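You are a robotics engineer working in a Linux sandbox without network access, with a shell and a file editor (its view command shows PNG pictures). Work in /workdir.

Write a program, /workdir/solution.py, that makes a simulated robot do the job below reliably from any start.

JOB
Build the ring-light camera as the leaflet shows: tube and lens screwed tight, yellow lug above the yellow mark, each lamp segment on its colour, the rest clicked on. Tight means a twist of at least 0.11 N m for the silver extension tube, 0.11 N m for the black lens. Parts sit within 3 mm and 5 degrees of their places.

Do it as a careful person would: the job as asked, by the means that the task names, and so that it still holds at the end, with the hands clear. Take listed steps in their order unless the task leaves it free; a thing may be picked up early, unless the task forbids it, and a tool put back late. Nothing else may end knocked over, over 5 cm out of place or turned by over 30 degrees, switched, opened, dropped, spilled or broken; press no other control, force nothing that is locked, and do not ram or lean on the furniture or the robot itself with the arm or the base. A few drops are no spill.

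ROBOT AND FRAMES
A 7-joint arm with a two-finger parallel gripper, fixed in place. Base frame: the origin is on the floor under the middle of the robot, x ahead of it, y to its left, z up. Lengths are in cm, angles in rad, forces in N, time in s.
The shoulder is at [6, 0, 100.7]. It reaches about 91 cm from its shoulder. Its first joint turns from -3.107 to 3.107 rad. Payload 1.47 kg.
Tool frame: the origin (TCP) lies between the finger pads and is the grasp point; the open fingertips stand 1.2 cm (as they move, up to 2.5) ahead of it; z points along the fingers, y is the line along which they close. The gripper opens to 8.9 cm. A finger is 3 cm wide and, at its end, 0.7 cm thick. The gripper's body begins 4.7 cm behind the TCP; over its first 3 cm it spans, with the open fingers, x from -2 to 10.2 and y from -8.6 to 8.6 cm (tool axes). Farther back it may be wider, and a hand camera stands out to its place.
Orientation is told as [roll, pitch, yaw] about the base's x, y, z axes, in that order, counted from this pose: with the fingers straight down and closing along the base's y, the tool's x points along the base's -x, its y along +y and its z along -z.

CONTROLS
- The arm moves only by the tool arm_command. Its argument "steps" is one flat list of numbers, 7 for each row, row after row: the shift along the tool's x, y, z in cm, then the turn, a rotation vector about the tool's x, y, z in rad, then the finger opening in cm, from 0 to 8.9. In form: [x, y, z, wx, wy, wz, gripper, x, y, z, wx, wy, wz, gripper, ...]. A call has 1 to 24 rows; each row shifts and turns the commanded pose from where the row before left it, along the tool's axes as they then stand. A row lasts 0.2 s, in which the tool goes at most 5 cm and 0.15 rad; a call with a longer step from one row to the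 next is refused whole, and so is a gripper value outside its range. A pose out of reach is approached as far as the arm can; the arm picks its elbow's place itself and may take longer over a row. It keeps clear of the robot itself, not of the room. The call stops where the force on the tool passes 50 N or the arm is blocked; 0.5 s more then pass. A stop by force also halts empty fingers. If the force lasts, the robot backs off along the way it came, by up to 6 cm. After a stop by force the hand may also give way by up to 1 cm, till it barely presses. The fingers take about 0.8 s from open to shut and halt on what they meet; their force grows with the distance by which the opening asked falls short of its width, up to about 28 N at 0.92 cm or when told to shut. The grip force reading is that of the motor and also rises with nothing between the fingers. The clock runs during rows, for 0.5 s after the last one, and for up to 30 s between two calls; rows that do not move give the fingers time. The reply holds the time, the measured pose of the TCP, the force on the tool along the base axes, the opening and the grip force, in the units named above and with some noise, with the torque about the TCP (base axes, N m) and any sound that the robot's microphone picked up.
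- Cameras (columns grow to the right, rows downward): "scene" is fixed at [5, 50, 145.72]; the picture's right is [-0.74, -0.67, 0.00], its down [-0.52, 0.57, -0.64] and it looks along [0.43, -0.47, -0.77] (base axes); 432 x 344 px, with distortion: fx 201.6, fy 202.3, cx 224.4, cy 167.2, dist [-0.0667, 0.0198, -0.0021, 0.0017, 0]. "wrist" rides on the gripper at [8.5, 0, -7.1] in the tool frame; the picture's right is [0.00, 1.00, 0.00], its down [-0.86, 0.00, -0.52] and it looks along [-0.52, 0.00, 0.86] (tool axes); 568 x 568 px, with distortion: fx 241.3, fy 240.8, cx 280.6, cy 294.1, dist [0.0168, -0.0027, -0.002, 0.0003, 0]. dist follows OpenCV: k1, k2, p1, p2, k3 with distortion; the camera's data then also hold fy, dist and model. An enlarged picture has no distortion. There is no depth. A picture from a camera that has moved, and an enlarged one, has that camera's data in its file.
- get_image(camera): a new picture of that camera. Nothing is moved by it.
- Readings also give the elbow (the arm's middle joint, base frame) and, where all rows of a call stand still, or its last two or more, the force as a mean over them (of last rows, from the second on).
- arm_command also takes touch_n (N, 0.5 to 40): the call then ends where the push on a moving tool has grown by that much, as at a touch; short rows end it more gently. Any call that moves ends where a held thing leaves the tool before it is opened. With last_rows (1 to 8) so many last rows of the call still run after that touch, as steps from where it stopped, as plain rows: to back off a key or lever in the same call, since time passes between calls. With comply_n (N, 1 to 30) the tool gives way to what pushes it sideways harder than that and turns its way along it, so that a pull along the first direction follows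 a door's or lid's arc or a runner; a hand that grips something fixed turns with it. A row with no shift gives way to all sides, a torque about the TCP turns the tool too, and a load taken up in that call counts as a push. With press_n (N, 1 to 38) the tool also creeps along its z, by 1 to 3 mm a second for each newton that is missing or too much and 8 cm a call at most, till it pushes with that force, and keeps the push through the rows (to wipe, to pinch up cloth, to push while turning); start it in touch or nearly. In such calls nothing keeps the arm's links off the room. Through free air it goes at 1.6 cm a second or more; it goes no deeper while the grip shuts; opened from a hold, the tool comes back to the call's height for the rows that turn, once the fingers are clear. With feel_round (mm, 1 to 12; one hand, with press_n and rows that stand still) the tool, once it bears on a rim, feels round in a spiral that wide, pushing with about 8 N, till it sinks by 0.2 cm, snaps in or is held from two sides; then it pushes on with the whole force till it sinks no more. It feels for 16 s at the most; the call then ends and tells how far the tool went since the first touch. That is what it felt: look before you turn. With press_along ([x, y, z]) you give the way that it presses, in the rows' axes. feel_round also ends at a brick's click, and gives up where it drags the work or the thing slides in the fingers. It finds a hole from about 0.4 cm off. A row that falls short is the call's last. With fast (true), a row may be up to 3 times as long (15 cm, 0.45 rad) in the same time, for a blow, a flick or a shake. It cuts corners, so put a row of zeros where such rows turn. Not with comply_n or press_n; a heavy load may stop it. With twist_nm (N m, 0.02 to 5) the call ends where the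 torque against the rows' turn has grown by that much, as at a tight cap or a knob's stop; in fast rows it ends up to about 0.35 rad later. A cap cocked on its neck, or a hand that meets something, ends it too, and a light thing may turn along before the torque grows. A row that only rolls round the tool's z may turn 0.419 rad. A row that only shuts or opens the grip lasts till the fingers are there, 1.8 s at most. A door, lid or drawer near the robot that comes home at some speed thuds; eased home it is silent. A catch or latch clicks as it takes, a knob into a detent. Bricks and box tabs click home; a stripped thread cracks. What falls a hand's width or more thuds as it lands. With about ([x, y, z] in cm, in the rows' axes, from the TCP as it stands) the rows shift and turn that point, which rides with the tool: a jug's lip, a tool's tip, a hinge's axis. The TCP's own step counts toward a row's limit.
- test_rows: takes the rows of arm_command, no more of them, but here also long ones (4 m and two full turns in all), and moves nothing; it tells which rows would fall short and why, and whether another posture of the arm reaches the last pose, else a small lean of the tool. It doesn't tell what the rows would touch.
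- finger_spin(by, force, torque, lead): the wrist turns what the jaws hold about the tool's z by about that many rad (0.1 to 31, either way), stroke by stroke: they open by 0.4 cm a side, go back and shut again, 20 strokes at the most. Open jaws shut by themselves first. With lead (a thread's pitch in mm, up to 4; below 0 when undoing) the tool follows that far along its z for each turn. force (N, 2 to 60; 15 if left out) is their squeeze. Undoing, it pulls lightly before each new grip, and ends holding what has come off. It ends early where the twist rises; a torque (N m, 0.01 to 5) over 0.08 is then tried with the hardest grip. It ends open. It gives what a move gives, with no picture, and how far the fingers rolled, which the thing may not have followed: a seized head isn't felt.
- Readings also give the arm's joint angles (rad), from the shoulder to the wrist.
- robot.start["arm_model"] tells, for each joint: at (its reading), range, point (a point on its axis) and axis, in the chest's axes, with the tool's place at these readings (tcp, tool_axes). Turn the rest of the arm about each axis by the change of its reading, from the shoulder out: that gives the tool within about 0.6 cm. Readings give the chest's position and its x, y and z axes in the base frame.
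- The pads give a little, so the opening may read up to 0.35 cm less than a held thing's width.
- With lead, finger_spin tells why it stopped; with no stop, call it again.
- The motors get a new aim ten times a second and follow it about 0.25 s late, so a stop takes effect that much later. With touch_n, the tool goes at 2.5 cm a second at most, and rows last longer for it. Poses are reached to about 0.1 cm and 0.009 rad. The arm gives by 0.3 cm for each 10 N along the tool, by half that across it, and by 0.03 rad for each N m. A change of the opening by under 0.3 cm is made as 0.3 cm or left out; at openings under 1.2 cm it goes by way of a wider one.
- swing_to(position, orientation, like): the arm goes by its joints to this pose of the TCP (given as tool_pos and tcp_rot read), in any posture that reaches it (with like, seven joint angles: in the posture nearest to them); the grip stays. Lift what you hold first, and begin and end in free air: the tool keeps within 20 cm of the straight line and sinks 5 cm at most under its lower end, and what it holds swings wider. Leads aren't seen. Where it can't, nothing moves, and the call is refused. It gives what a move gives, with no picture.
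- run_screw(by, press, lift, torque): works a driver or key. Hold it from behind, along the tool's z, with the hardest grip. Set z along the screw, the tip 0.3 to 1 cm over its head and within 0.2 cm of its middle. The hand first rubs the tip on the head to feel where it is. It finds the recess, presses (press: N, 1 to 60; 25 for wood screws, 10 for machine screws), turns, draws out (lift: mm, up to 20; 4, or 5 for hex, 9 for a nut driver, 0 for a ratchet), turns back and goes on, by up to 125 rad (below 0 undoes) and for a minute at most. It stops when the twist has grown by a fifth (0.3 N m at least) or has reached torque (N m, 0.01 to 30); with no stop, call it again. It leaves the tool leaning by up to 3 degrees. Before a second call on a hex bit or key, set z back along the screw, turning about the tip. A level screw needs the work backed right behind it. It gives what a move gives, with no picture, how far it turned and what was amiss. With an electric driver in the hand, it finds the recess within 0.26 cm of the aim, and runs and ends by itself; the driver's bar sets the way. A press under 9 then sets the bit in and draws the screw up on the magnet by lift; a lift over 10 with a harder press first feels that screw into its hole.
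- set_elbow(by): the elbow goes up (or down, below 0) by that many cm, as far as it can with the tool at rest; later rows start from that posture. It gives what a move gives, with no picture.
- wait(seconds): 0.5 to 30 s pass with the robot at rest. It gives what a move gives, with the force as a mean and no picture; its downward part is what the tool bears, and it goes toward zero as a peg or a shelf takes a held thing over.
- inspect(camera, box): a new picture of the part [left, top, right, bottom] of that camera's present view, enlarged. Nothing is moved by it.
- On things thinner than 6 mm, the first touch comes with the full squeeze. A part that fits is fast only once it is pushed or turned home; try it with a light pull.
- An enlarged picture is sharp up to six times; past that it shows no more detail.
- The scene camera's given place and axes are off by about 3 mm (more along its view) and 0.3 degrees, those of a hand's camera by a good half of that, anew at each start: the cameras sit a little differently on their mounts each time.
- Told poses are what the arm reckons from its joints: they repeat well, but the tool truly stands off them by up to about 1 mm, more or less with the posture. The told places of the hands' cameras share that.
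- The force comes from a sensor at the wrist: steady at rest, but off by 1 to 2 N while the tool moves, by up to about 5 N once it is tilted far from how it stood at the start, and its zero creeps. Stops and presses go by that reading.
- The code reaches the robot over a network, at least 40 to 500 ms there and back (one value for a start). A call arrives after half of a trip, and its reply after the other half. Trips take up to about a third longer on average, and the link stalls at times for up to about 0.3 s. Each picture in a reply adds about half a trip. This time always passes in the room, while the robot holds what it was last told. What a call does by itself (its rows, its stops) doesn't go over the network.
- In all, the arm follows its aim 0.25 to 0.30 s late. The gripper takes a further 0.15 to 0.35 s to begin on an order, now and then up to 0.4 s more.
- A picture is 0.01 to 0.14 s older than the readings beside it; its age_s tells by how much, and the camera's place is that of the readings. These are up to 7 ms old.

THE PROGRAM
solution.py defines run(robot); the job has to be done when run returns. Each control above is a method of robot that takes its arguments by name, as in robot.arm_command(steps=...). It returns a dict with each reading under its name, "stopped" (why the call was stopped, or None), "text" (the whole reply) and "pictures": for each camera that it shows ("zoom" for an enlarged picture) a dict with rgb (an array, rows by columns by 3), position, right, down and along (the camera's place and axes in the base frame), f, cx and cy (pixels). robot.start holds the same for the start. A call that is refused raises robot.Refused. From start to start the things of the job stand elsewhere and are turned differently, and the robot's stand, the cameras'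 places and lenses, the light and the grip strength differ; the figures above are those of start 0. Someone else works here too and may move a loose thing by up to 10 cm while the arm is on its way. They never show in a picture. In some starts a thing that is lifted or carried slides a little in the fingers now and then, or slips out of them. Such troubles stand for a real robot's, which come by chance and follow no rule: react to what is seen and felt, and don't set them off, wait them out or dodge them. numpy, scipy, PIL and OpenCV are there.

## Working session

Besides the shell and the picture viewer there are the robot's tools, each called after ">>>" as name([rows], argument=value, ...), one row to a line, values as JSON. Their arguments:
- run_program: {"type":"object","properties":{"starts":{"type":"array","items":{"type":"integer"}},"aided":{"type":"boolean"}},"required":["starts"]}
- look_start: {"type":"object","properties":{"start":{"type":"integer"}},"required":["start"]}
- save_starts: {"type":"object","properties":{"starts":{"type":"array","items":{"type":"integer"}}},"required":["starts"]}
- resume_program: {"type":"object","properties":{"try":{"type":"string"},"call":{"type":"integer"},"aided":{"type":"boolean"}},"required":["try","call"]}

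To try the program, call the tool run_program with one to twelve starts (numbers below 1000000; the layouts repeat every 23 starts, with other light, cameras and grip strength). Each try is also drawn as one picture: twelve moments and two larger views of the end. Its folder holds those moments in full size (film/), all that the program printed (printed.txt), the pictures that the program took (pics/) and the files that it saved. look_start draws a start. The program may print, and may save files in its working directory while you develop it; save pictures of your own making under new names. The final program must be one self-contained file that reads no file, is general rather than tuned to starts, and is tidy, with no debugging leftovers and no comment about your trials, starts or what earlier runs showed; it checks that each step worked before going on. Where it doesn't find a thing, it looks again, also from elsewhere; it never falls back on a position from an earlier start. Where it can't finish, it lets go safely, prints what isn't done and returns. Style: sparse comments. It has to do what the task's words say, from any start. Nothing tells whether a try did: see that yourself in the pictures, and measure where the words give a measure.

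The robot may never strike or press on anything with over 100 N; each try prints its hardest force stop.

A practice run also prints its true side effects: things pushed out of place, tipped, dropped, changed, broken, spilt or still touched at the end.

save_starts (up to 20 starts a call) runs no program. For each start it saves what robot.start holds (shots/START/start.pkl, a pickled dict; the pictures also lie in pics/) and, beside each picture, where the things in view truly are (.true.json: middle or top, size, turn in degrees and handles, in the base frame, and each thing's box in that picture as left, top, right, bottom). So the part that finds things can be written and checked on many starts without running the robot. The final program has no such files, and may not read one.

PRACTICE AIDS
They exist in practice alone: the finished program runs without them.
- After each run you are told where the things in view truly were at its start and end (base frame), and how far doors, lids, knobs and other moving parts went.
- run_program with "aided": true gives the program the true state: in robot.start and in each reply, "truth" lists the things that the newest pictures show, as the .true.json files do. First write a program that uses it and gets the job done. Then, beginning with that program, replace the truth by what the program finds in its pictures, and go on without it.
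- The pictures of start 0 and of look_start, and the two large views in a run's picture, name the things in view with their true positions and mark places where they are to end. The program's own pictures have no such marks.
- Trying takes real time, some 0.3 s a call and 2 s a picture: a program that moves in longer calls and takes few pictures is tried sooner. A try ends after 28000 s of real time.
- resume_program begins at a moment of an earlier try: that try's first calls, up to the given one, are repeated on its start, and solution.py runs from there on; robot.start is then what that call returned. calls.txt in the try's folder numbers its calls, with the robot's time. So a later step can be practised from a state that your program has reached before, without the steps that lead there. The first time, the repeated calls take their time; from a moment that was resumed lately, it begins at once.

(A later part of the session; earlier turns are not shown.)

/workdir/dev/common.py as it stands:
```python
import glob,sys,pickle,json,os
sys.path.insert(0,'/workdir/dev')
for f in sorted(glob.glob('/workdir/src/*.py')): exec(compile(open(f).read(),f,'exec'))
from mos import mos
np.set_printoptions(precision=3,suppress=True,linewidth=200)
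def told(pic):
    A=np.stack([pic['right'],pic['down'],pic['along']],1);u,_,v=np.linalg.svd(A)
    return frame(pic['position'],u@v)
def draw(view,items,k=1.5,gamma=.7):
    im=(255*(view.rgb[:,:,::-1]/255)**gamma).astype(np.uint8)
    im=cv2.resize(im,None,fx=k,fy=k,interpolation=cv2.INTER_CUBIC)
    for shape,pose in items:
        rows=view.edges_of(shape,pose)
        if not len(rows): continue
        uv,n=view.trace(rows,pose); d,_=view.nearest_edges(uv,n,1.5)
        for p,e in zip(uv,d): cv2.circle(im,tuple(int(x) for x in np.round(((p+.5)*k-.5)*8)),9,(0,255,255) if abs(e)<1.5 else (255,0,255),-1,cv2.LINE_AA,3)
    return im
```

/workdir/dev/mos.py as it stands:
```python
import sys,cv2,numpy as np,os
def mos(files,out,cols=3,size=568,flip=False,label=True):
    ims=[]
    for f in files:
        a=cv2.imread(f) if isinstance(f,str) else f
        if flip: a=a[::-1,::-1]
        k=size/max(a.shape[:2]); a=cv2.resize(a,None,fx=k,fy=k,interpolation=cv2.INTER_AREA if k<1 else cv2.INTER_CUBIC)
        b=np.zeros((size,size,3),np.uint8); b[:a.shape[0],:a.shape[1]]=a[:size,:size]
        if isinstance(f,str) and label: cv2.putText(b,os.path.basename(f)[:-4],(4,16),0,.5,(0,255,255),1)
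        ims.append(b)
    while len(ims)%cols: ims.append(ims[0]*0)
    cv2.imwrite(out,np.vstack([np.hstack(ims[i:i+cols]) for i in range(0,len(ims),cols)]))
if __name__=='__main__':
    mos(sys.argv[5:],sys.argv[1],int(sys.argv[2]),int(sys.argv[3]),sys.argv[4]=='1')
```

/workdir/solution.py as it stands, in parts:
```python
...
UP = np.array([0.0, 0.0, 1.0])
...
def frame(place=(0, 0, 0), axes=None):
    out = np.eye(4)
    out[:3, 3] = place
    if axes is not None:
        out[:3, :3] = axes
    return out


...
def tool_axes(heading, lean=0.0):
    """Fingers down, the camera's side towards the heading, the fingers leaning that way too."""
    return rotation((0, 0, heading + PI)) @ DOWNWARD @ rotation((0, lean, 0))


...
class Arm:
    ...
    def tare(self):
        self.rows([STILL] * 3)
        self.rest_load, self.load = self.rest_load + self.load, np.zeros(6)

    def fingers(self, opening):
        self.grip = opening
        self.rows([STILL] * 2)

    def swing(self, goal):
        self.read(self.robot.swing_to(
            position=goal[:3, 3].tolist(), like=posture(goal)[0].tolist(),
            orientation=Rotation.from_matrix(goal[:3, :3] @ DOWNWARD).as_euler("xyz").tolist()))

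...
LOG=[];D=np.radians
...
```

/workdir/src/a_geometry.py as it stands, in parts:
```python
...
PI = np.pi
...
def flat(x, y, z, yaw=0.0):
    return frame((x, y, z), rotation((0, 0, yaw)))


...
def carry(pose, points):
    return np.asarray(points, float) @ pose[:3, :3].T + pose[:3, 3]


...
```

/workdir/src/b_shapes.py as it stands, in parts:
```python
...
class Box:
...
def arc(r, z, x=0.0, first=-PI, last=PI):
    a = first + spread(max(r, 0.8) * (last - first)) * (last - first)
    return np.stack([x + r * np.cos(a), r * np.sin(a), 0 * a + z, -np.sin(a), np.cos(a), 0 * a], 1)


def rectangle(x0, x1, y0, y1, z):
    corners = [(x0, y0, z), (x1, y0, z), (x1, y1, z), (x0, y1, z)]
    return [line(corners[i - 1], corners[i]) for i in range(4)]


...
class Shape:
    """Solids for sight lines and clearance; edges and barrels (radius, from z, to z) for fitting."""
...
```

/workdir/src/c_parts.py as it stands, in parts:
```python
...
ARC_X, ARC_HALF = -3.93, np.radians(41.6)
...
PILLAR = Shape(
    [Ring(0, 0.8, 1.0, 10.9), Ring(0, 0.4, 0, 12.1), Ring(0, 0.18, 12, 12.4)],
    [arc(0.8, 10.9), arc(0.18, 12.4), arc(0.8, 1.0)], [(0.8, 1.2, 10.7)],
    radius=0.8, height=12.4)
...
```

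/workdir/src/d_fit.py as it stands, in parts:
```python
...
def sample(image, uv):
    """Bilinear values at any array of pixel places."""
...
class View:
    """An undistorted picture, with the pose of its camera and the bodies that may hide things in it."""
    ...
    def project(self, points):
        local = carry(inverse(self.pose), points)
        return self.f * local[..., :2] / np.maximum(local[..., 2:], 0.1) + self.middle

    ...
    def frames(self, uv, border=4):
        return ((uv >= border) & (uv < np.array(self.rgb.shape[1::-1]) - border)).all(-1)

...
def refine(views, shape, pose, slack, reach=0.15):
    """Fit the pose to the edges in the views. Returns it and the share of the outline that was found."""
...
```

View /tmp/m.png

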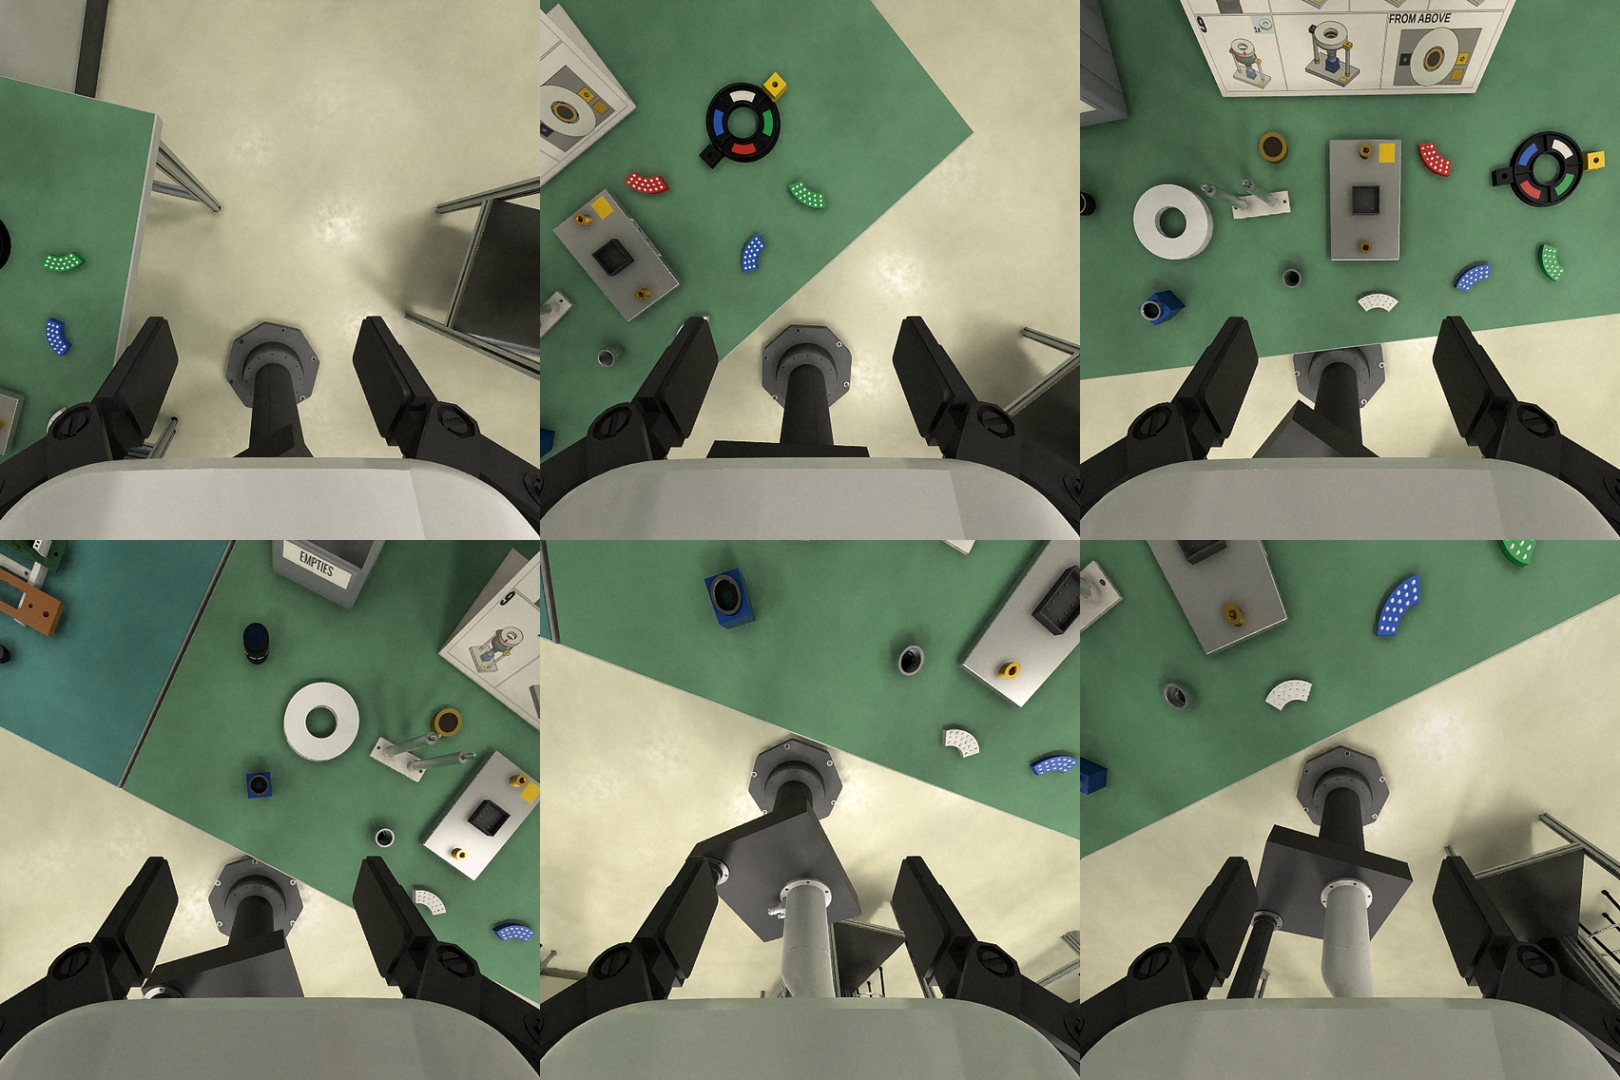

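>>> run_program(starts=[26,29,30,34,36,38,42,43,45], aided=true)

```text
start 26: the program ran to its end; ended at 114 s after 75 calls; force stops 0; side effects: none; picture: runs/023_start26/film.png
truly, at the start (base frame, cm): camera base middle [52.3, 4.2, 75.4], turned -83.0 degrees; ring housing middle [50.7, -15.4, 74.6], turned 174.0 degrees; white lamp segment middle [43.9, -28.2, 74.5], turned -93.0 degrees; blue lamp segment middle [52.3, -36.7, 74.5], turned 59.0 degrees; red lamp segment middle [65.1, 5.6, 74.5], turned 160.0 degrees; green lamp segment middle [37.6, 5.2, 74.5], turned 127.0 degrees; blue camera middle [47.7, 26.7, 76.2], turned -109.0 degrees; silver extension tube middle [37.1, 15.5, 75.2], turned -114.0 degrees; black lens middle [41.2, 24.3, 76.3], turned 170.0 degrees; brass-rimmed filter middle [46.2, 45.4, 74.6], turned -59.0 degrees; pillar middle [57.6, 25.5, 80.9], turned -90.0 degrees; pillar middle [57.6, 20.5, 80.9], turned -90.0 degrees; white diffuser ring middle [59.6, 45.2, 74.8], turned 124.0 degrees
truly, at the end (base frame, cm): camera base middle [52.3, 4.2, 75.4], turned -83.0 degrees; ring housing middle [50.7, -15.4, 74.6], turned 174.0 degrees; white lamp segment middle [43.9, -28.2, 74.5], turned -93.0 degrees; blue lamp segment middle [52.3, -36.7, 74.5], turned 59.0 degrees; red lamp segment middle [65.1, 5.6, 74.5], turned 160.0 degrees; green lamp segment middle [37.6, 5.2, 74.5], turned 127.0 degrees; blue camera middle [47.7, 26.7, 76.2], turned -109.0 degrees; silver extension tube middle [37.1, 15.5, 75.2], turned -114.0 degrees; black lens middle [41.2, 24.3, 76.3], turned 170.0 degrees; brass-rimmed filter middle [46.2, 45.4, 74.6], turned -59.0 degrees; pillar middle [57.6, 25.5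, 80.9], turned -90.0 degrees; pillar middle [57.6, 20.5, 80.9], turned -90.0 degrees; white diffuser ring middle [59.6, 45.2, 74.8], turned 124.0 degrees; leaflet middle [82.0, 1.3, 87.3], turned -98.0 degrees
14 156

start 29: the program ran to its end; ended at 92 s after 75 calls; force stops 0; side effects: none; picture: runs/023_start29/film.png
truly, at the start (base frame, cm): camera base middle [59.6, 27.7, 75.4], turned -97.0 degrees; ring housing middle [88.3, 14.5, 74.6], turned -158.0 degrees; white lamp segment middle [65.6, -3.8, 74.5], turned -53.0 degrees; blue lamp segment middle [48.6, 14.3, 74.5], turned -20.0 degrees; red lamp segment middle [82.5, -6.2, 74.5], turned -93.0 degrees; green lamp segment middle [66.4, 10.1, 74.5], turned -123.0 degrees; blue camera middle [33.2, 44.6, 76.2], turned 122.0 degrees; silver extension tube middle [33.7, 71.4, 75.2], turned 5.0 degrees; black lens middle [30.1, 30.2, 76.3], turned -70.0 degrees; brass-rimmed filter middle [24.2, 53.2, 74.6], turned -141.0 degrees; pillar middle [43.9, 44.6, 80.9], turned -45.0 degrees; pillar middle [47.4, 41.1, 80.9], turned -45.0 degrees; white diffuser ring middle [36.9, 57.3, 74.8], turned 134.0 degrees
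truly, at the end (base frame, cm): camera base middle [59.6, 27.7, 75.4], turned -97.0 degrees; ring housing middle [88.3, 14.5, 74.6], turned -158.0 degrees; blue lamp segment middle [48.6, 14.3, 74.5], turned -20.0 degrees; green lamp segment middle [66.4, 10.1, 74.5], turned -123.0 degrees; blue camera middle [33.2, 44.6, 76.2], turned 122.0 degrees; silver extension tube middle [33.7, 71.4, 75.2], turned 5.0 degrees; black lens middle [30.1, 30.2, 76.3], turned -70.0 degrees; brass-rimmed filter middle [24.2, 53.2, 74.6], turned -141.0 degrees; pillar middle [43.9, 44.6, 80.9], turned -45.0 degrees; pillar middle [47.4, 41.1, 80.9], turned -45.0 degrees; white diffuser ring middle [36.9, 57.3, 74.8], turned 134.0 degrees; leaflet middle [74.5, 48.2, 87.3], turned -44.0 degrees
14 162

start 30: the program ran to its end; ended at 90 s after 75 calls; force stops 0; side effects: none; picture: runs/023_start30/film.png
truly, at the start (base frame, cm): camera base middle [70.5, 33.4, 75.4], turned -46.0 degrees; ring housing middle [85.5, 14.9, 74.6], turned -47.0 degrees; white lamp segment middle [53.2, 26.7, 74.5], turned 84.0 degrees; blue lamp segment middle [71.9, 12.1, 74.5], turned 73.0 degrees; red lamp segment middle [76.7, -2.0, 74.5], turned -57.0 degrees; green lamp segment middle [63.3, 8.5, 74.5], turned 93.0 degrees; blue camera middle [58.7, 19.6, 76.2], turned -177.0 degrees; silver extension tube middle [37.3, 31.6, 75.2], turned -93.0 degrees; black lens middle [29.6, 43.2, 76.3], turned 149.0 degrees; brass-rimmed filter middle [28.5, 62.3, 74.6], turned -35.0 degrees; pillar middle [54.5, 48.2, 80.9], turned -45.0 degrees; pillar middle [58.0, 44.6, 80.9], turned -45.0 degrees; white diffuser ring middle [47.1, 39.0, 74.8], turned -42.0 degrees
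truly, at the end (base frame, cm): camera base middle [70.5, 33.4, 75.4], turned -46.0 degrees; ring housing middle [85.5, 14.9, 74.6], turned -47.0 degrees; white lamp segment middle [53.2, 26.7, 74.5], turned 84.0 degrees; blue lamp segment middle [71.9, 12.1, 74.5], turned 73.0 degrees; red lamp segment middle [76.7, -2.0, 74.5], turned -57.0 degrees; green lamp segment middle [63.3, 8.5, 74.5], turned 93.0 degrees; blue camera middle [58.7, 19.6, 76.2], turned -177.0 degrees; silver extension tube middle [37.3, 31.6, 75.2], turned -93.0 degrees; black lens middle [29.6, 43.2, 76.3], turned 149.0 degrees; brass-rimmed filter middle [28.5, 62.3, 74.6], turned -35.0 degrees; pillar middle [54.5, 48.2, 80.9], turned -45.0 degrees; pillar middle [58.0, 44.6, 80.9], turned -45.0 degrees; white diffuser ring middle [47.1, 39.0, 74.8], turned -42.0 degrees; leaflet middle [87.2, 48.6, 87.3], turned -36.0 degrees
13 160

start 34: the program ran to its end; ended at 103 s after 75 calls; force stops 0; side effects: none; picture: runs/023_start34/film.png
truly, at the start (base frame, cm): camera base middle [71.3, 26.1, 75.4], turned 72.0 degrees; ring housing middle [88.5, 13.5, 74.6], turned -44.0 degrees; white lamp segment middle [62.6, 9.2, 74.5], turned 33.0 degrees; blue lamp segment middle [68.7, -0.5, 74.5], turned 76.0 degrees; red lamp segment middle [85.6, -2.4, 74.5], turned 171.0 degrees; green lamp segment middle [75.7, 6.1, 74.5], turned 106.0 degrees; blue camera middle [64.9, 42.0, 76.2], turned -162.0 degrees; silver extension tube middle [45.6, 43.9, 75.2], turned 133.0 degrees; black lens middle [56.0, 18.9, 76.3], turned -61.0 degrees; brass-rimmed filter middle [22.1, 44.5, 74.6], turned -93.0 degrees; pillar middle [54.5, 41.1, 80.9], turned -45.0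 degrees; pillar middle [58.0, 37.6, 80.9], turned -45.0 degrees; white diffuser ring middle [37.7, 53.8, 74.8], turned 147.0 degrees
truly, at the end (base frame, cm): camera base middle [71.3, 26.1, 75.4], turned 72.0 degrees; ring housing middle [88.5, 13.5, 74.6], turned -44.0 degrees; white lamp segment middle [62.6, 9.2, 74.5], turned 33.0 degrees; blue lamp segment middle [68.7, -0.5, 74.5], turned 76.0 degrees; green lamp segment middle [75.7, 6.1, 74.5], turned 106.0 degrees; blue camera middle [64.9, 42.0, 76.2], turned -162.0 degrees; silver extension tube middle [45.6, 43.9, 75.2], turned 133.0 degrees; black lens middle [56.0, 18.9, 76.3], turned -61.0 degrees; brass-rimmed filter middle [22.1, 44.5, 74.6], turned -93.0 degrees; pillar middle [54.5, 41.1, 80.9], turned -45.0 degrees; pillar middle [58.0, 37.6, 80.9], turned -45.0 degrees; white diffuser ring middle [37.7, 53.8, 74.8], turned 147.0 degrees; leaflet middle [96.2, 36.7, 87.3], turned -47.0 degrees
13 148

start 36: the program ran to its end; ended at 113 s after 75 calls; force stops 0; side effects: none; picture: runs/023_start36/film.png
truly, at the start (base frame, cm): camera base middle [63.5, 34.4, 75.4], turned -138.0 degrees; ring housing middle [85.3, 17.3, 74.6], turned -42.0 degrees; white lamp segment middle [42.6, 22.9, 74.5], turned 47.0 degrees; blue lamp segment middle [53.5, 43.1, 74.5], turned -107.0 degrees; red lamp segment middle [76.5, -0.5, 74.5], turned -85.0 degrees; green lamp segment middle [43.8, 37.3, 74.5], turned 87.0 degrees; blue camera middle [57.3, 15.4, 76.2], turned 37.0 degrees; silver extension tube middle [33.2, 49.1, 75.2], turned -159.0 degrees; black lens middle [33.1, 33.2, 76.3], turned -143.0 degrees; brass-rimmed filter middle [36.6, 43.4, 74.6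], turned 123.0 degrees; pillar middle [43.9, 51.7, 80.9], turned -45.0 degrees; pillar middle [47.4, 48.2, 80.9], turned -45.0 degrees; white diffuser ring middle [29.6, 63.8, 74.8], turned -12.0 degrees
truly, at the end (base frame, cm): camera base middle [63.5, 34.4, 75.4], turned -138.0 degrees; ring housing middle [85.3, 17.3, 74.6], turned -42.0 degrees; white lamp segment middle [42.6, 22.9, 74.5], turned 47.0 degrees; blue lamp segment middle [53.5, 43.1, 74.5], turned -107.0 degrees; red lamp segment middle [76.5, -0.5, 74.5], turned -85.0 degrees; green lamp segment middle [43.8, 37.3, 74.5], turned 87.0 degrees; blue camera middle [57.3, 15.4, 76.2], turned 37.0 degrees; silver extension tube middle [33.2, 49.1, 75.2], turned -159.0 degrees; black lens middle [33.1, 33.2, 76.3], turned -143.0 degrees; brass-rimmed filter middle [36.6, 43.4, 74.6], turned 123.0 degrees; pillar middle [43.9, 51.7, 80.9], turned -45.0 degrees; pillar middle [47.4, 48.2, 80.9], turned -45.0 degrees; white diffuser ring middle [29.6, 63.8, 74.8], turned -12.0 degrees; leaflet middle [76.1, 56.7, 87.3], turned -48.0 degrees
13 172

start 38: the program ran to its end; ended at 101 s after 75 calls; force stops 0; side effects: none; picture: runs/023_start38/film.png
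truly, at the start (base frame, cm): camera base middle [40.5, 22.9, 75.4], turned 40.0 degrees; ring housing middle [72.1, 15.5, 74.6], turned -78.0 degrees; white lamp segment middle [60.4, 26.7, 74.5], turned 170.0 degrees; blue lamp segment middle [27.8, 40.5, 74.5], turned -107.0 degrees; red lamp segment middle [52.4, -0.4, 74.5], turned -68.0 degrees; green lamp segment middle [74.3, -6.7, 74.5], turned 124.0 degrees; blue camera middle [41.0, 53.9, 76.2], turned -20.0 degrees; silver extension tube middle [55.2, 43.5, 75.2], turned 28.0 degrees; black lens middle [18.2, 36.3, 76.3], turned -134.0 degrees; brass-rimmed filter middle [18.2, 48.1, 74.6], turned 178.0 degrees; pillar middle [36.8, 44.6, 80.9], turned -45.0 degrees; pillar middle [40.4, 41.1, 80.9], turned -45.0 degrees; white diffuser ring middle [27.3, 62.1, 74.8], turned -63.0 degrees
truly, at the end (base frame, cm): camera base middle [40.5, 22.9, 75.4], turned 40.0 degrees; ring housing middle [72.1, 15.5, 74.6], turned -78.0 degrees; white lamp segment middle [60.4, 26.7, 74.5], turned 170.0 degrees; blue lamp segment middle [27.8, 40.5, 74.5], turned -107.0 degrees; blue camera middle [41.0, 53.9, 76.2], turned -20.0 degrees; silver extension tube middle [55.2, 43.5, 75.2], turned 28.0 degrees; black lens middle [18.2, 36.3, 76.3], turned -134.0 degrees; brass-rimmed filter middle [18.2, 48.1, 74.6], turned 178.0 degrees; pillar middle [36.8, 44.6, 80.9], turned -45.0 degrees; pillar middle [40.4, 41.1, 80.9], turned -45.0 degrees; white diffuser ring middle [27.3, 62.1, 74.8], turned -63.0 degrees; leaflet middle [70.0, 51.5, 87.3], turned -46.0 degrees
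14 150

start 42: the program ran to its end; ended at 115 s after 75 calls; force stops 0; side effects: none; picture: runs/023_start42/film.png
truly, at the start (base frame, cm): camera base middle [70.2, -15.0, 75.4], turned -99.0 degrees; ring housing middle [71.3, -40.6, 74.6], turned -87.0 degrees; white lamp segment middle [59.2, -34.4, 74.5], turned 172.0 degrees; blue lamp segment middle [50.7, -21.3, 74.5], turned 91.0 degrees; red lamp segment middle [48.0, -34.2, 74.5], turned -131.0 degrees; green lamp segment middle [58.8, -44.6, 74.5], turned 87.0 degrees; blue camera middle [47.8, -3.9, 76.2], turned -56.0 degrees; silver extension tube middle [56.9, -1.2, 75.2], turned -58.0 degrees; black lens middle [68.7, 29.9, 76.3], turned 96.0 degrees; brass-rimmed filter middle [62.6, 20.4, 74.6], turned 76.0 degrees; pillar middle [67.6, 5.5, 80.9], turned -90.0 degrees; pillar middle [67.6, 0.5, 80.9], turned -90.0 degrees; white diffuser ring middle [87.9, 10.2, 74.8], turned -162.0 degrees
truly, at the end (base frame, cm): camera base middle [70.2, -15.0, 75.4], turned -99.0 degrees; ring housing middle [71.3, -40.6, 74.6], turned -87.0 degrees; white lamp segment middle [59.2, -34.4, 74.5], turned 172.0 degrees; blue lamp segment middle [50.7, -21.3, 74.5], turned 91.0 degrees; red lamp segment middle [48.0, -34.2, 74.5], turned -131.0 degrees; green lamp segment middle [58.8, -44.6, 74.5], turned 87.0 degrees; blue camera middle [47.8, -3.9, 76.2], turned -56.0 degrees; silver extension tube middle [56.9, -1.2, 75.2], turned -58.0 degrees; black lens middle [68.7, 29.9, 76.3], turned 96.0 degrees; brass-rimmed filter middle [62.6, 20.4, 74.6], turned 76.0 degrees; pillar middle [67.6, 5.5, 80.9], turned -90.0 degrees; pillar middle [67.6, 0.5, 80.9], turned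 -90.0 degrees; white diffuser ring middle [87.9, 10.2, 74.8], turned -162.0 degrees; leaflet middle [94.2, -21.3, 87.3], turned -89.0 degrees
13 142

start 43: the program ran to its end; ended at 113 s after 75 calls; force stops 0; side effects: none; picture: runs/023_start43/film.png
truly, at the start (base frame, cm): camera base middle [58.7, 22.5, 75.4], turned -139.0 degrees; ring housing middle [91.0, 1.3, 74.6], turned -151.0 degrees; white lamp segment middle [73.8, 8.8, 74.5], turned -175.0 degrees; blue lamp segment middle [74.9, 18.3, 74.5], turned 48.0 degrees; red lamp segment middle [59.2, -6.5, 74.5], turned 121.0 degrees; green lamp segment middle [71.4, -10.6, 74.5], turned -57.0 degrees; blue camera middle [58.6, 5.8, 76.2], turned -13.0 degrees; silver extension tube middle [38.9, 26.8, 75.2], turned 117.0 degrees; black lens middle [31.6, 29.8, 76.3], turned 76.0 degrees; brass-rimmed filter middle [47.7, 47.2, 74.6], turned 80.0 degrees; pillar middle [47.4, 34.0, 80.9], turned -45.0 degrees; pillar middle [51.0, 30.5, 80.9], turned -45.0 degrees; white diffuser ring middle [27.2, 41.3, 74.8], turned 135.0 degrees
truly, at the end (base frame, cm): camera base middle [58.7, 22.5, 75.4], turned -139.0 degrees; ring housing middle [91.0, 1.3, 74.6], turned -151.0 degrees; white lamp segment middle [73.8, 8.8, 74.5], turned -175.0 degrees; blue lamp segment middle [74.9, 18.3, 74.5], turned 48.0 degrees; red lamp segment middle [59.2, -6.5, 74.5], turned 121.0 degrees; blue camera middle [58.6, 5.8, 76.2], turned -13.0 degrees; silver extension tube middle [38.9, 26.8, 75.2], turned 117.0 degrees; black lens middle [31.6, 29.8, 76.3], turned 76.0 degrees; brass-rimmed filter middle [47.7, 47.2, 74.6], turned 80.0 degrees; pillar middle [47.4, 34.0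, 80.9], turned -45.0 degrees; pillar middle [51.0, 30.5, 80.9], turned -45.0 degrees; white diffuser ring middle [27.2, 41.3, 74.8], turned 135.0 degrees; leaflet middle [75.9, 38.1, 87.3], turned -45.0 degrees
14 177

start 45: the program ran to its end; ended at 117 s after 75 calls; force stops 0; side effects: none; picture: runs/023_start45/film.png
truly, at the start (base frame, cm): camera base middle [63.9, 39.6, 75.4], turned -46.0 degrees; ring housing middle [89.4, 16.7, 74.6], turned -137.0 degrees; white lamp segment middle [57.5, 4.2, 74.5], turned -130.0 degrees; blue lamp segment middle [51.9, 34.0, 74.5], turned 22.0 degrees; red lamp segment middle [75.3, 1.6, 74.5], turned 135.0 degrees; green lamp segment middle [68.4, 16.4, 74.5], turned 55.0 degrees; blue camera middle [54.9, 53.9, 76.2], turned -69.0 degrees; silver extension tube middle [58.7, 29.5, 75.2], turned -19.0 degrees; black lens middle [41.0, 41.8, 76.3], turned -4.0 degrees; brass-rimmed filter middle [31.8, 38.1, 74.6], turned 131.0 degrees; pillar middle [43.9, 51.7, 80.9], turned -45.0 degrees; pillar middle [47.4, 48.2, 80.9], turned -45.0 degrees; white diffuser ring middle [32.4, 61.7, 74.8], turned -105.0 degrees
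truly, at the end (base frame, cm): camera base middle [63.9, 39.6, 75.4], turned -46.0 degrees; ring housing middle [89.4, 16.7, 74.6], turned -137.0 degrees; white lamp segment middle [57.5, 4.2, 74.5], turned -130.0 degrees; blue lamp segment middle [51.9, 34.0, 74.5], turned 22.0 degrees; red lamp segment middle [75.3, 1.6, 74.5], turned 135.0 degrees; green lamp segment middle [68.4, 16.4, 74.5], turned 55.0 degrees; blue camera middle [54.9, 53.9, 76.2], turned -69.0 degrees; silver extension tube middle [58.7, 29.5, 75.2], turned -19.0 degrees; black lens middle [41.0, 41.8, 76.3], turned -4.0 degrees; brass-rimmed filter middle [31.8, 38.1, 74.6], turned 131.0 degrees; pillar middle [43.9, 51.7, 80.9], turned -45.0 degrees; pillar middle [47.4, 48.2, 80.9], turned -45.0 degrees; white diffuser ring middle [32.4, 61.7, 74.8], turned -105.0 degrees; leaflet middle [71.4, 61.9, 87.3], turned -43.0 degrees
13 159
```

```bash
cd /workdir && python3 - <<'EOF'
import sys,pickle,glob
sys.path.insert(0,'dev')
from mos import mos
ims=[]
for f in sorted(glob.glob('runs/02[23]_*/log.pkl')):
    L=pickle.load(open(f,'rb'));ims.append(L[2]['pic']['rgb'][:380,:,::-1])
import numpy as np,cv2
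cv2.imwrite('/tmp/m.png',cv2.resize(np.vstack([np.hstack(ims[i:i+3]) for i in range(0,12,3)]),None,fx=.9,fy=.9,interpolation=cv2.INTER_AREA))
EOF
```

```text
(no output)
```

View /tmp/m.png

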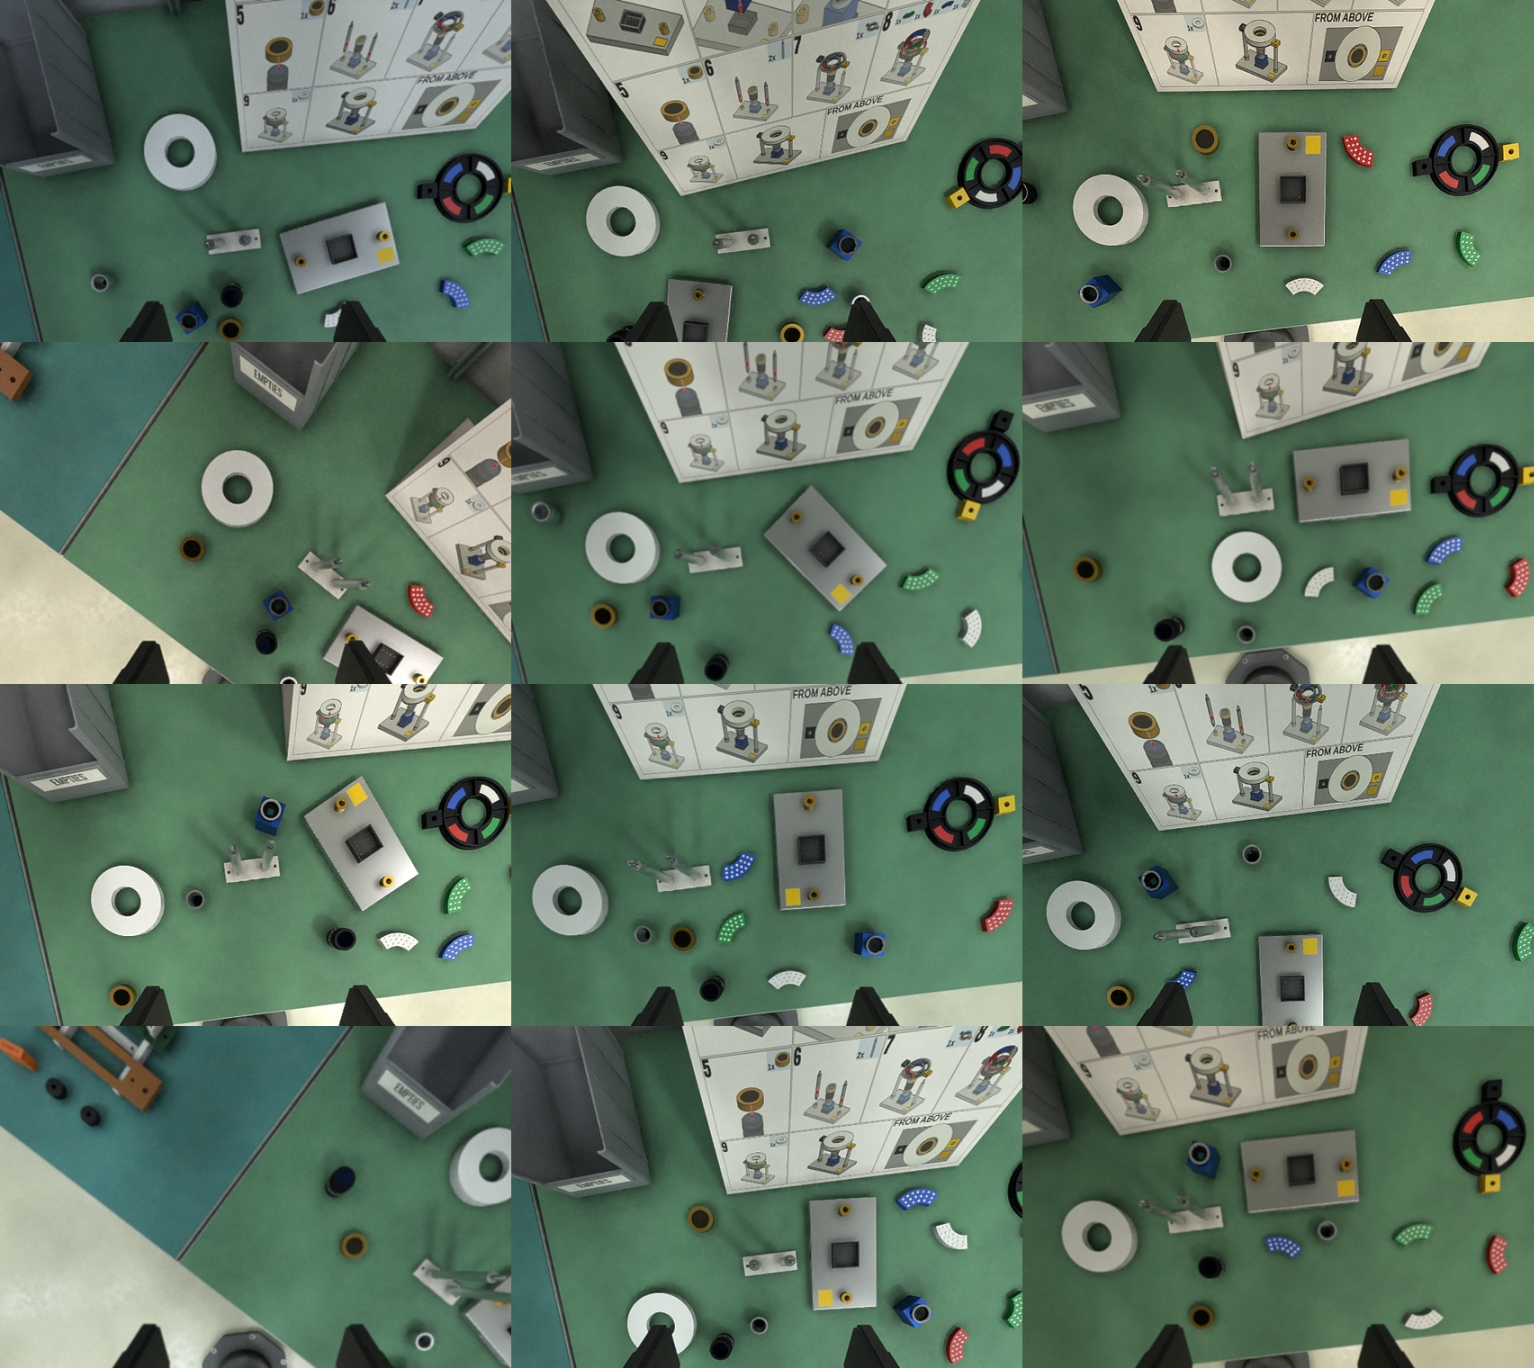

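```bash
cd /workdir && python3 - <<'EOF'
import sys,pickle,glob
sys.path.insert(0,'dev')
from mos import mos
import numpy as np
ims=[]
Ls=[pickle.load(open(f,'rb')) for f in sorted(glob.glob('runs/02[23]_*/log.pkl'))]
for tag,c in(('pillar',0),('silver extension tube',140),('black lens',130),('green lamp segment',70)):
  for L in Ls[::2]:
    l=[l for l in L if l['tag']==tag][0]
    ims.append((255*(l['pic']['rgb'][c:568-c,c:568-c,::-1]/255)**.75).astype(np.uint8))
mos(ims,'/tmp/m.png',6,280)
EOF
```

```text
(no output)
```

View /tmp/m.png

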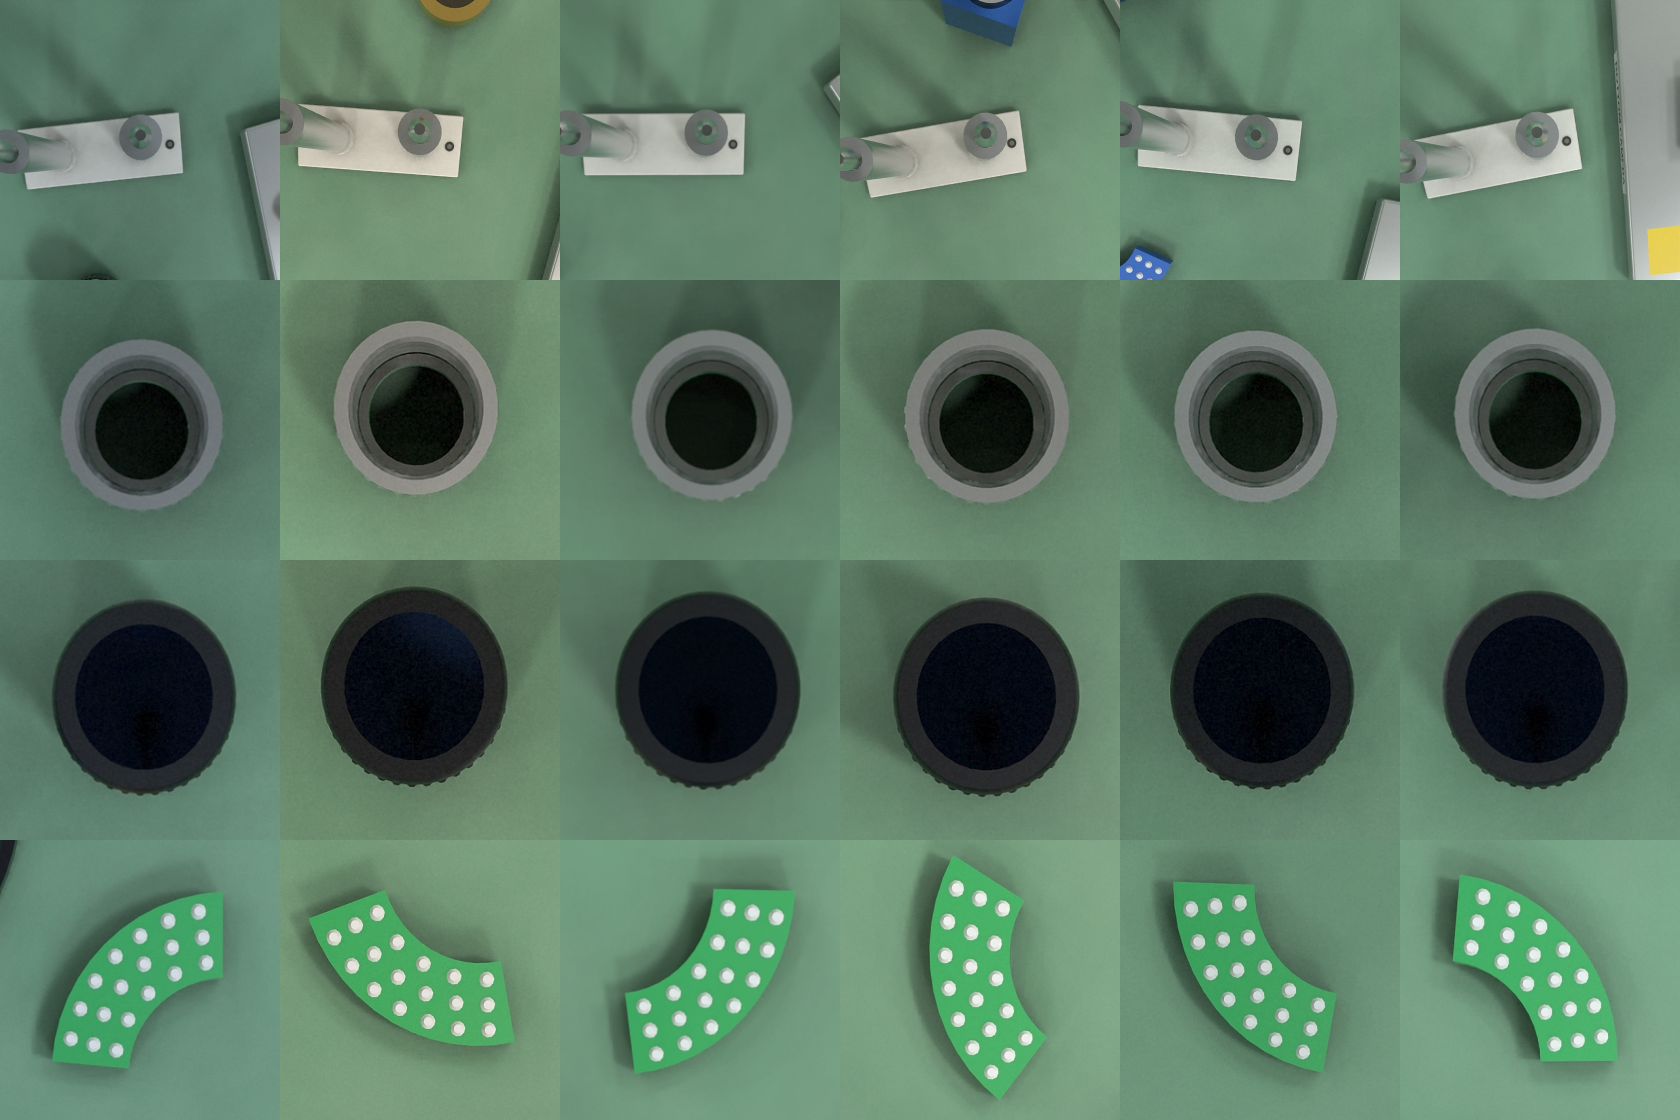

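```bash
cd /workdir && cat > dev/stats.py <<'EOF'
from common import *
Ls=[pickle.load(open(f,'rb')) for f in sorted(glob.glob('runs/02[23]_*/log.pkl'))]
def ring(r,z,x=0,h=PI): return arc(r,z,x,-h,h)[:,:3]
P={'camera base':dict(plate=np.array([[x,y,1.6] for x in(-5,5) for y in(-4.5,4.5)]),mark=np.array([[7.8,-3.6,1.6]]),socket=np.array([[0,0,2.]]),mat=np.array([[x,y,0] for x in(-5,5) for y in(-8,8)])),
'ring housing':dict(black=ring(5.6,.6),lug=ring(.85,1.2,7.8),hole=ring(1,0)),
'white diffuser ring':dict(top=ring(4.5,1.7),hole=ring(.5,0)),'blue camera':dict(top=np.array([[x,y,3.6] for x in(-1.6,1.6) for y in(-1.6,1.6)]),ring=ring(1.5,4.4),inside=ring(.7,4.4)),
'silver extension tube':dict(ring=ring(1.5,2.4),inside=ring(.6,2.4),around=ring(2.4,2.4)),'black lens':dict(rim=ring(1.6,4.6),glass=ring(.7,4.6),around=ring(2.7,4.6)),'brass-rimmed filter':dict(rim=ring(1.97,1.2),glass=ring(.8,1.2)),'pillar':dict(sh=ring(.5,10.9),plate=np.array([[0,1.3,-.4],[0,-1.3,-.4]]))}
for c in('white','red','green','blue'):P[c+' lamp segment']=dict(top=ring(4.3,1,ARC_X,.6))
S={};M=[]
for L in Ls:
    for l in L[:4]:
        v=View(l['pic'],told(l['pic']));im=cv2.GaussianBlur(v.rgb,(0,0),.7);r,g,b=im.transpose(2,0,1)
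        m=(g>1.15*r)&(g>1.12*b)&(g>40);ref=np.median(im[m],0);M.append(ref);im=im*np.array([68,116,82])/ref
        for t in L[0]['things']:
            if t['name'] not in P:continue
            pose=flat(*t['centre'][:2],t['foot_top_z'][0],np.radians(t['yaw']))
            for k,p in P[t['name']].items():
                uv=v.project(carry(pose,p))
                if v.frames(uv).all() and uv[:,1].max()<330:
                    c=sample(im.astype(np.float32),uv);S.setdefault((t['name'],k),[]).append(c.mean(0) if 'segm' in t['name'] else np.median(c,0))
M=np.array(M);print(np.percentile(M,[0,50,100],axis=0).round().tolist(),np.percentile(M/M[:,1:2],[0,50,100],axis=0).round(2).tolist())
for k,c in S.items():
    c=np.array(c);v=c.max(1);q=[0,10,50,90,100]
    print(k,len(c),np.median(c,0).round(),'V',np.percentile(v,q).round(),'r-g',np.percentile((c[:,0]-c[:,1])/v,q).round(2),'b-g',np.percentile((c[:,2]-c[:,1])/v,q).round(2))
# holder
for L in Ls[:5]:
    ps=[t for t in L[0]['things'] if t['name']=='pillar'];c=np.mean([t['centre'] for t in ps],0);pose=flat(*c[:2],74,np.radians(ps[0]['yaw']))
    vs=[View(l['pic'],told(l['pic']),[(PILLAR,flat(*t['centre'][:2],74.7)) for t in ps]) for l in L if l['tag']=='pillar'][:1]
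    best=[]
    for a in np.arange(4,4.7,.1):
        for b in np.arange(1.5,1.9,.1):
            sh=Shape([Box(-a,a,-b,b,0,.4)],rectangle(-a,a,-b,b,.4),height=.4)
            best.append((round(refine(vs,sh,pose,np.array([.5,.5,0,0,0,.05]),.3)[1],2),round(a,2),round(b,2)))
    print(np.array(sorted(best)[-3:]).tolist())
EOF
python3 dev/stats.py
```

```text
[[63.0, 97.0, 73.0], [75.0, 112.0, 84.0], [90.0, 135.0, 106.0]] [[0.65, 1.0, 0.72], [0.67, 1.0, 0.76], [0.72, 1.0, 0.82]]
('ring housing', 'lug') 21 [174. 171.  31.] V [149. 154. 174. 188. 191.] r-g [-0.03 -0.01  0.02  0.02  0.03] b-g [-0.83 -0.81 -0.8  -0.67 -0.63]
('ring housing', 'hole') 24 [ 65. 110.  79.] V [100. 102. 110. 123. 127.] r-g [-0.42 -0.42 -0.41 -0.4  -0.4 ] b-g [-0.3  -0.29 -0.29 -0.28 -0.27]
('blue lamp segment', 'top') 21 [ 84. 121. 164.] V [126. 137. 164. 179. 186.] r-g [-0.26 -0.25 -0.22 -0.2  -0.2 ] b-g [0.21 0.25 0.27 0.36 0.37]
('red lamp segment', 'top') 24 [157. 103.  92.] V [119. 144. 157. 168. 180.] r-g [0.28 0.31 0.35 0.41 0.52] b-g [-0.08 -0.07 -0.07 -0.06 -0.06]
('green lamp segment', 'top') 26 [ 85. 157. 103.] V [128. 141. 157. 173. 182.] r-g [-0.59 -0.56 -0.48 -0.42 -0.41] b-g [-0.44 -0.41 -0.35 -0.32 -0.3 ]
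('camera base', 'plate') 18 [101. 121. 105.] V [102. 103. 121. 148. 175.] r-g [-0.17 -0.17 -0.17 -0.16 -0.15] b-g [-0.14 -0.13 -0.13 -0.12 -0.11]
('camera base', 'mark') 23 [168. 166.  27.] V [137. 158. 168. 182. 191.] r-g [-0.    0.01  0.02  0.03  0.03] b-g [-0.86 -0.86 -0.82 -0.72 -0.69]
('camera base', 'socket') 22 [41. 50. 45.] V [33. 39. 50. 61. 69.] r-g [-0.19 -0.18 -0.17 -0.15 -0.15] b-g [-0.11 -0.1  -0.09 -0.07 -0.07]
('camera base', 'mat') 18 [ 61. 105.  74.] V [ 83.  92. 105. 116. 123.] r-g [-0.42 -0.42 -0.41 -0.41 -0.4 ] b-g [-0.31 -0.3  -0.29 -0.29 -0.28]
('ring housing', 'black') 19 [11. 14. 14.] V [ 9. 10. 14. 26. 29.] r-g [-0.31 -0.28 -0.22 -0.08  0.08] b-g [-0.16 -0.09 -0.04  0.02  0.07]
('silver extension tube', 'ring') 17 [ 76. 103.  87.] V [ 79.  88. 103. 124. 164.] r-g [-0.34 -0.3  -0.23 -0.21 -0.19] b-g [-0.23 -0.2  -0.15 -0.13 -0.12]
('silver extension tube', 'inside') 20 [25. 34. 27.] V [ 4. 11. 34. 47. 53.] r-g [-0.5  -0.4  -0.28 -0.25 -0.2 ] b-g [-0.39 -0.36 -0.19 -0.12 -0.09]
('silver extension tube', 'around') 16 [57. 96. 68.] V [ 73.  75.  96. 108. 118.] r-g [-0.43 -0.42 -0.41 -0.4  -0.39] b-g [-0.31 -0.3  -0.29 -0.28 -0.26]
('pillar', 'sh') 43 [75. 96. 81.] V [ 79.  88.  96. 125. 142.] r-g [-0.3  -0.27 -0.22 -0.19 -0.19] b-g [-0.22 -0.18 -0.15 -0.11 -0.1 ]
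('pillar', 'plate') 58 [125. 147. 125.] V [101. 119. 147. 156. 164.] r-g [-0.23 -0.17 -0.15 -0.14 -0.13] b-g [-0.18 -0.15 -0.15 -0.14 -0.11]
('white diffuser ring', 'top') 21 [175. 209. 185.] V [176. 180. 209. 220. 225.] r-g [-0.17 -0.17 -0.16 -0.15 -0.15] b-g [-0.13 -0.12 -0.11 -0.11 -0.1 ]
('white diffuser ring', 'hole') 24 [54. 93. 65.] V [ 78.  80.  93. 105. 107.] r-g [-0.42 -0.42 -0.41 -0.4  -0.39] b-g [-0.31 -0.3  -0.29 -0.28 -0.28]
('white lamp segment', 'top') 17 [173. 205. 182.] V [166. 186. 205. 219. 226.] r-g [-0.16 -0.16 -0.15 -0.15 -0.14] b-g [-0.12 -0.11 -0.11 -0.1  -0.1 ]
('blue camera', 'top') 17 [21. 51. 81.] V [ 68.  72.  81. 116. 155.] r-g [-0.39 -0.38 -0.35 -0.33 -0.31] b-g [0.19 0.32 0.4  0.44 0.46]
('blue camera', 'ring') 17 [52. 69. 71.] V [ 58.  58.  71. 105. 116.] r-g [-0.34 -0.3  -0.22 -0.18 -0.18] b-g [-0.09 -0.06  0.04  0.14  0.22]
('blue camera', 'inside') 18 [10. 13. 12.] V [ 9. 11. 13. 28. 32.] r-g [-0.57 -0.46 -0.34 -0.21 -0.21] b-g [-0.25 -0.2  -0.13 -0.08 -0.06]
('brass-rimmed filter', 'rim') 16 [81. 84. 36.] V [ 61.  62.  84. 102. 110.] r-g [-0.1  -0.06 -0.03  0.01  0.02] b-g [-0.6  -0.58 -0.56 -0.54 -0.54]
('brass-rimmed filter', 'glass') 19 [17. 18. 11.] V [ 6.  7. 18. 36. 39.] r-g [-0.14 -0.11 -0.08  0.01  0.03] b-g [-0.63 -0.56 -0.44 -0.33 -0.32]
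('black lens', 'rim') 8 [13. 20. 19.] V [13. 14. 20. 32. 36.] r-g [-0.41 -0.39 -0.3  -0.23 -0.21] b-g [-0.13 -0.08 -0.01  0.18  0.31]
('black lens', 'glass') 9 [ 2.  5. 11.] V [ 5.  7. 11. 34. 35.] r-g [-0.32 -0.31 -0.27 -0.24 -0.23] b-g [0.43 0.44 0.56 0.59 0.61]
('black lens', 'around') 8 [56. 96. 68.] V [ 85.  87.  96. 114. 114.] r-g [-0.42 -0.42 -0.41 -0.4  -0.39] b-g [-0.3  -0.3  -0.29 -0.28 -0.28]
[[0.93, 4.5, 1.8], [0.94, 4.6, 1.8], [0.94, 4.7, 1.8]]
[[0.88, 4.5, 1.8], [0.88, 4.6, 1.8], [0.9, 4.7, 1.8]]
[[0.9, 4.5, 1.8], [0.9, 4.6, 1.8], [0.91, 4.7, 1.8]]
[[0.92, 4.5, 1.8], [0.93, 4.6, 1.8], [0.93, 4.7, 1.8]]
[[0.8, 4.3, 1.8], [0.8, 4.4, 1.8], [0.86, 4.5, 1.8]]
```

```bash
cd /workdir && cat > dev/e12.py <<'EOF'
import pickle
D=np.radians
def run(robot):
    a=Arm(robot);LOG=[];sc=robot.start['pictures']['scene'];eye=np.array(sc['position'])
    P=np.array([38,28,112.]);to=np.arctan2(eye[1]-P[1],eye[0]-P[0])
    for h,w in((to,8.9),(to,4),(to,1.6),(to-PI/2,4),(to-PI,4)):
        a.swing(frame(P,tool_axes(h)));a.fingers(w);a.tare()
        d=P+9*UP-eye;u=sc['f']*(d@sc['right'])/(d@sc['along'])+sc['cx'];v=sc['f']*(d@sc['down'])/(d@sc['along'])+sc['cy']
        z=robot.inspect(camera='scene',box=[int(max(u-90,0)),int(max(v-80,0)),int(min(u+90,432)),int(max(v-80,0)+160)])['pictures']['zoom']
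        LOG.append(dict(tag='scene',pic=z,pose=a.pose,opening=a.opening))
        if h==to:LOG.append(dict(tag='wrist',pic=robot.inspect(camera='wrist',box=[0,0,568,568])['pictures']['zoom'],pose=a.pose,opening=a.opening))
    pickle.dump(LOG,open('log.pkl','wb'))
EOF
cat src/[a-e]_*.py dev/e12.py > solution.py; grep -h -o -E "(snap|pop|thud|click)[a-z, ]*" runs/*/printed.txt | sort | uniq -c
```

```text
      3 pop
      1 pop 
      1 pop fingers rolled
      1 pop stopped in row 
      5 snap
      4 snap 
      1 snap fingers rolled
```

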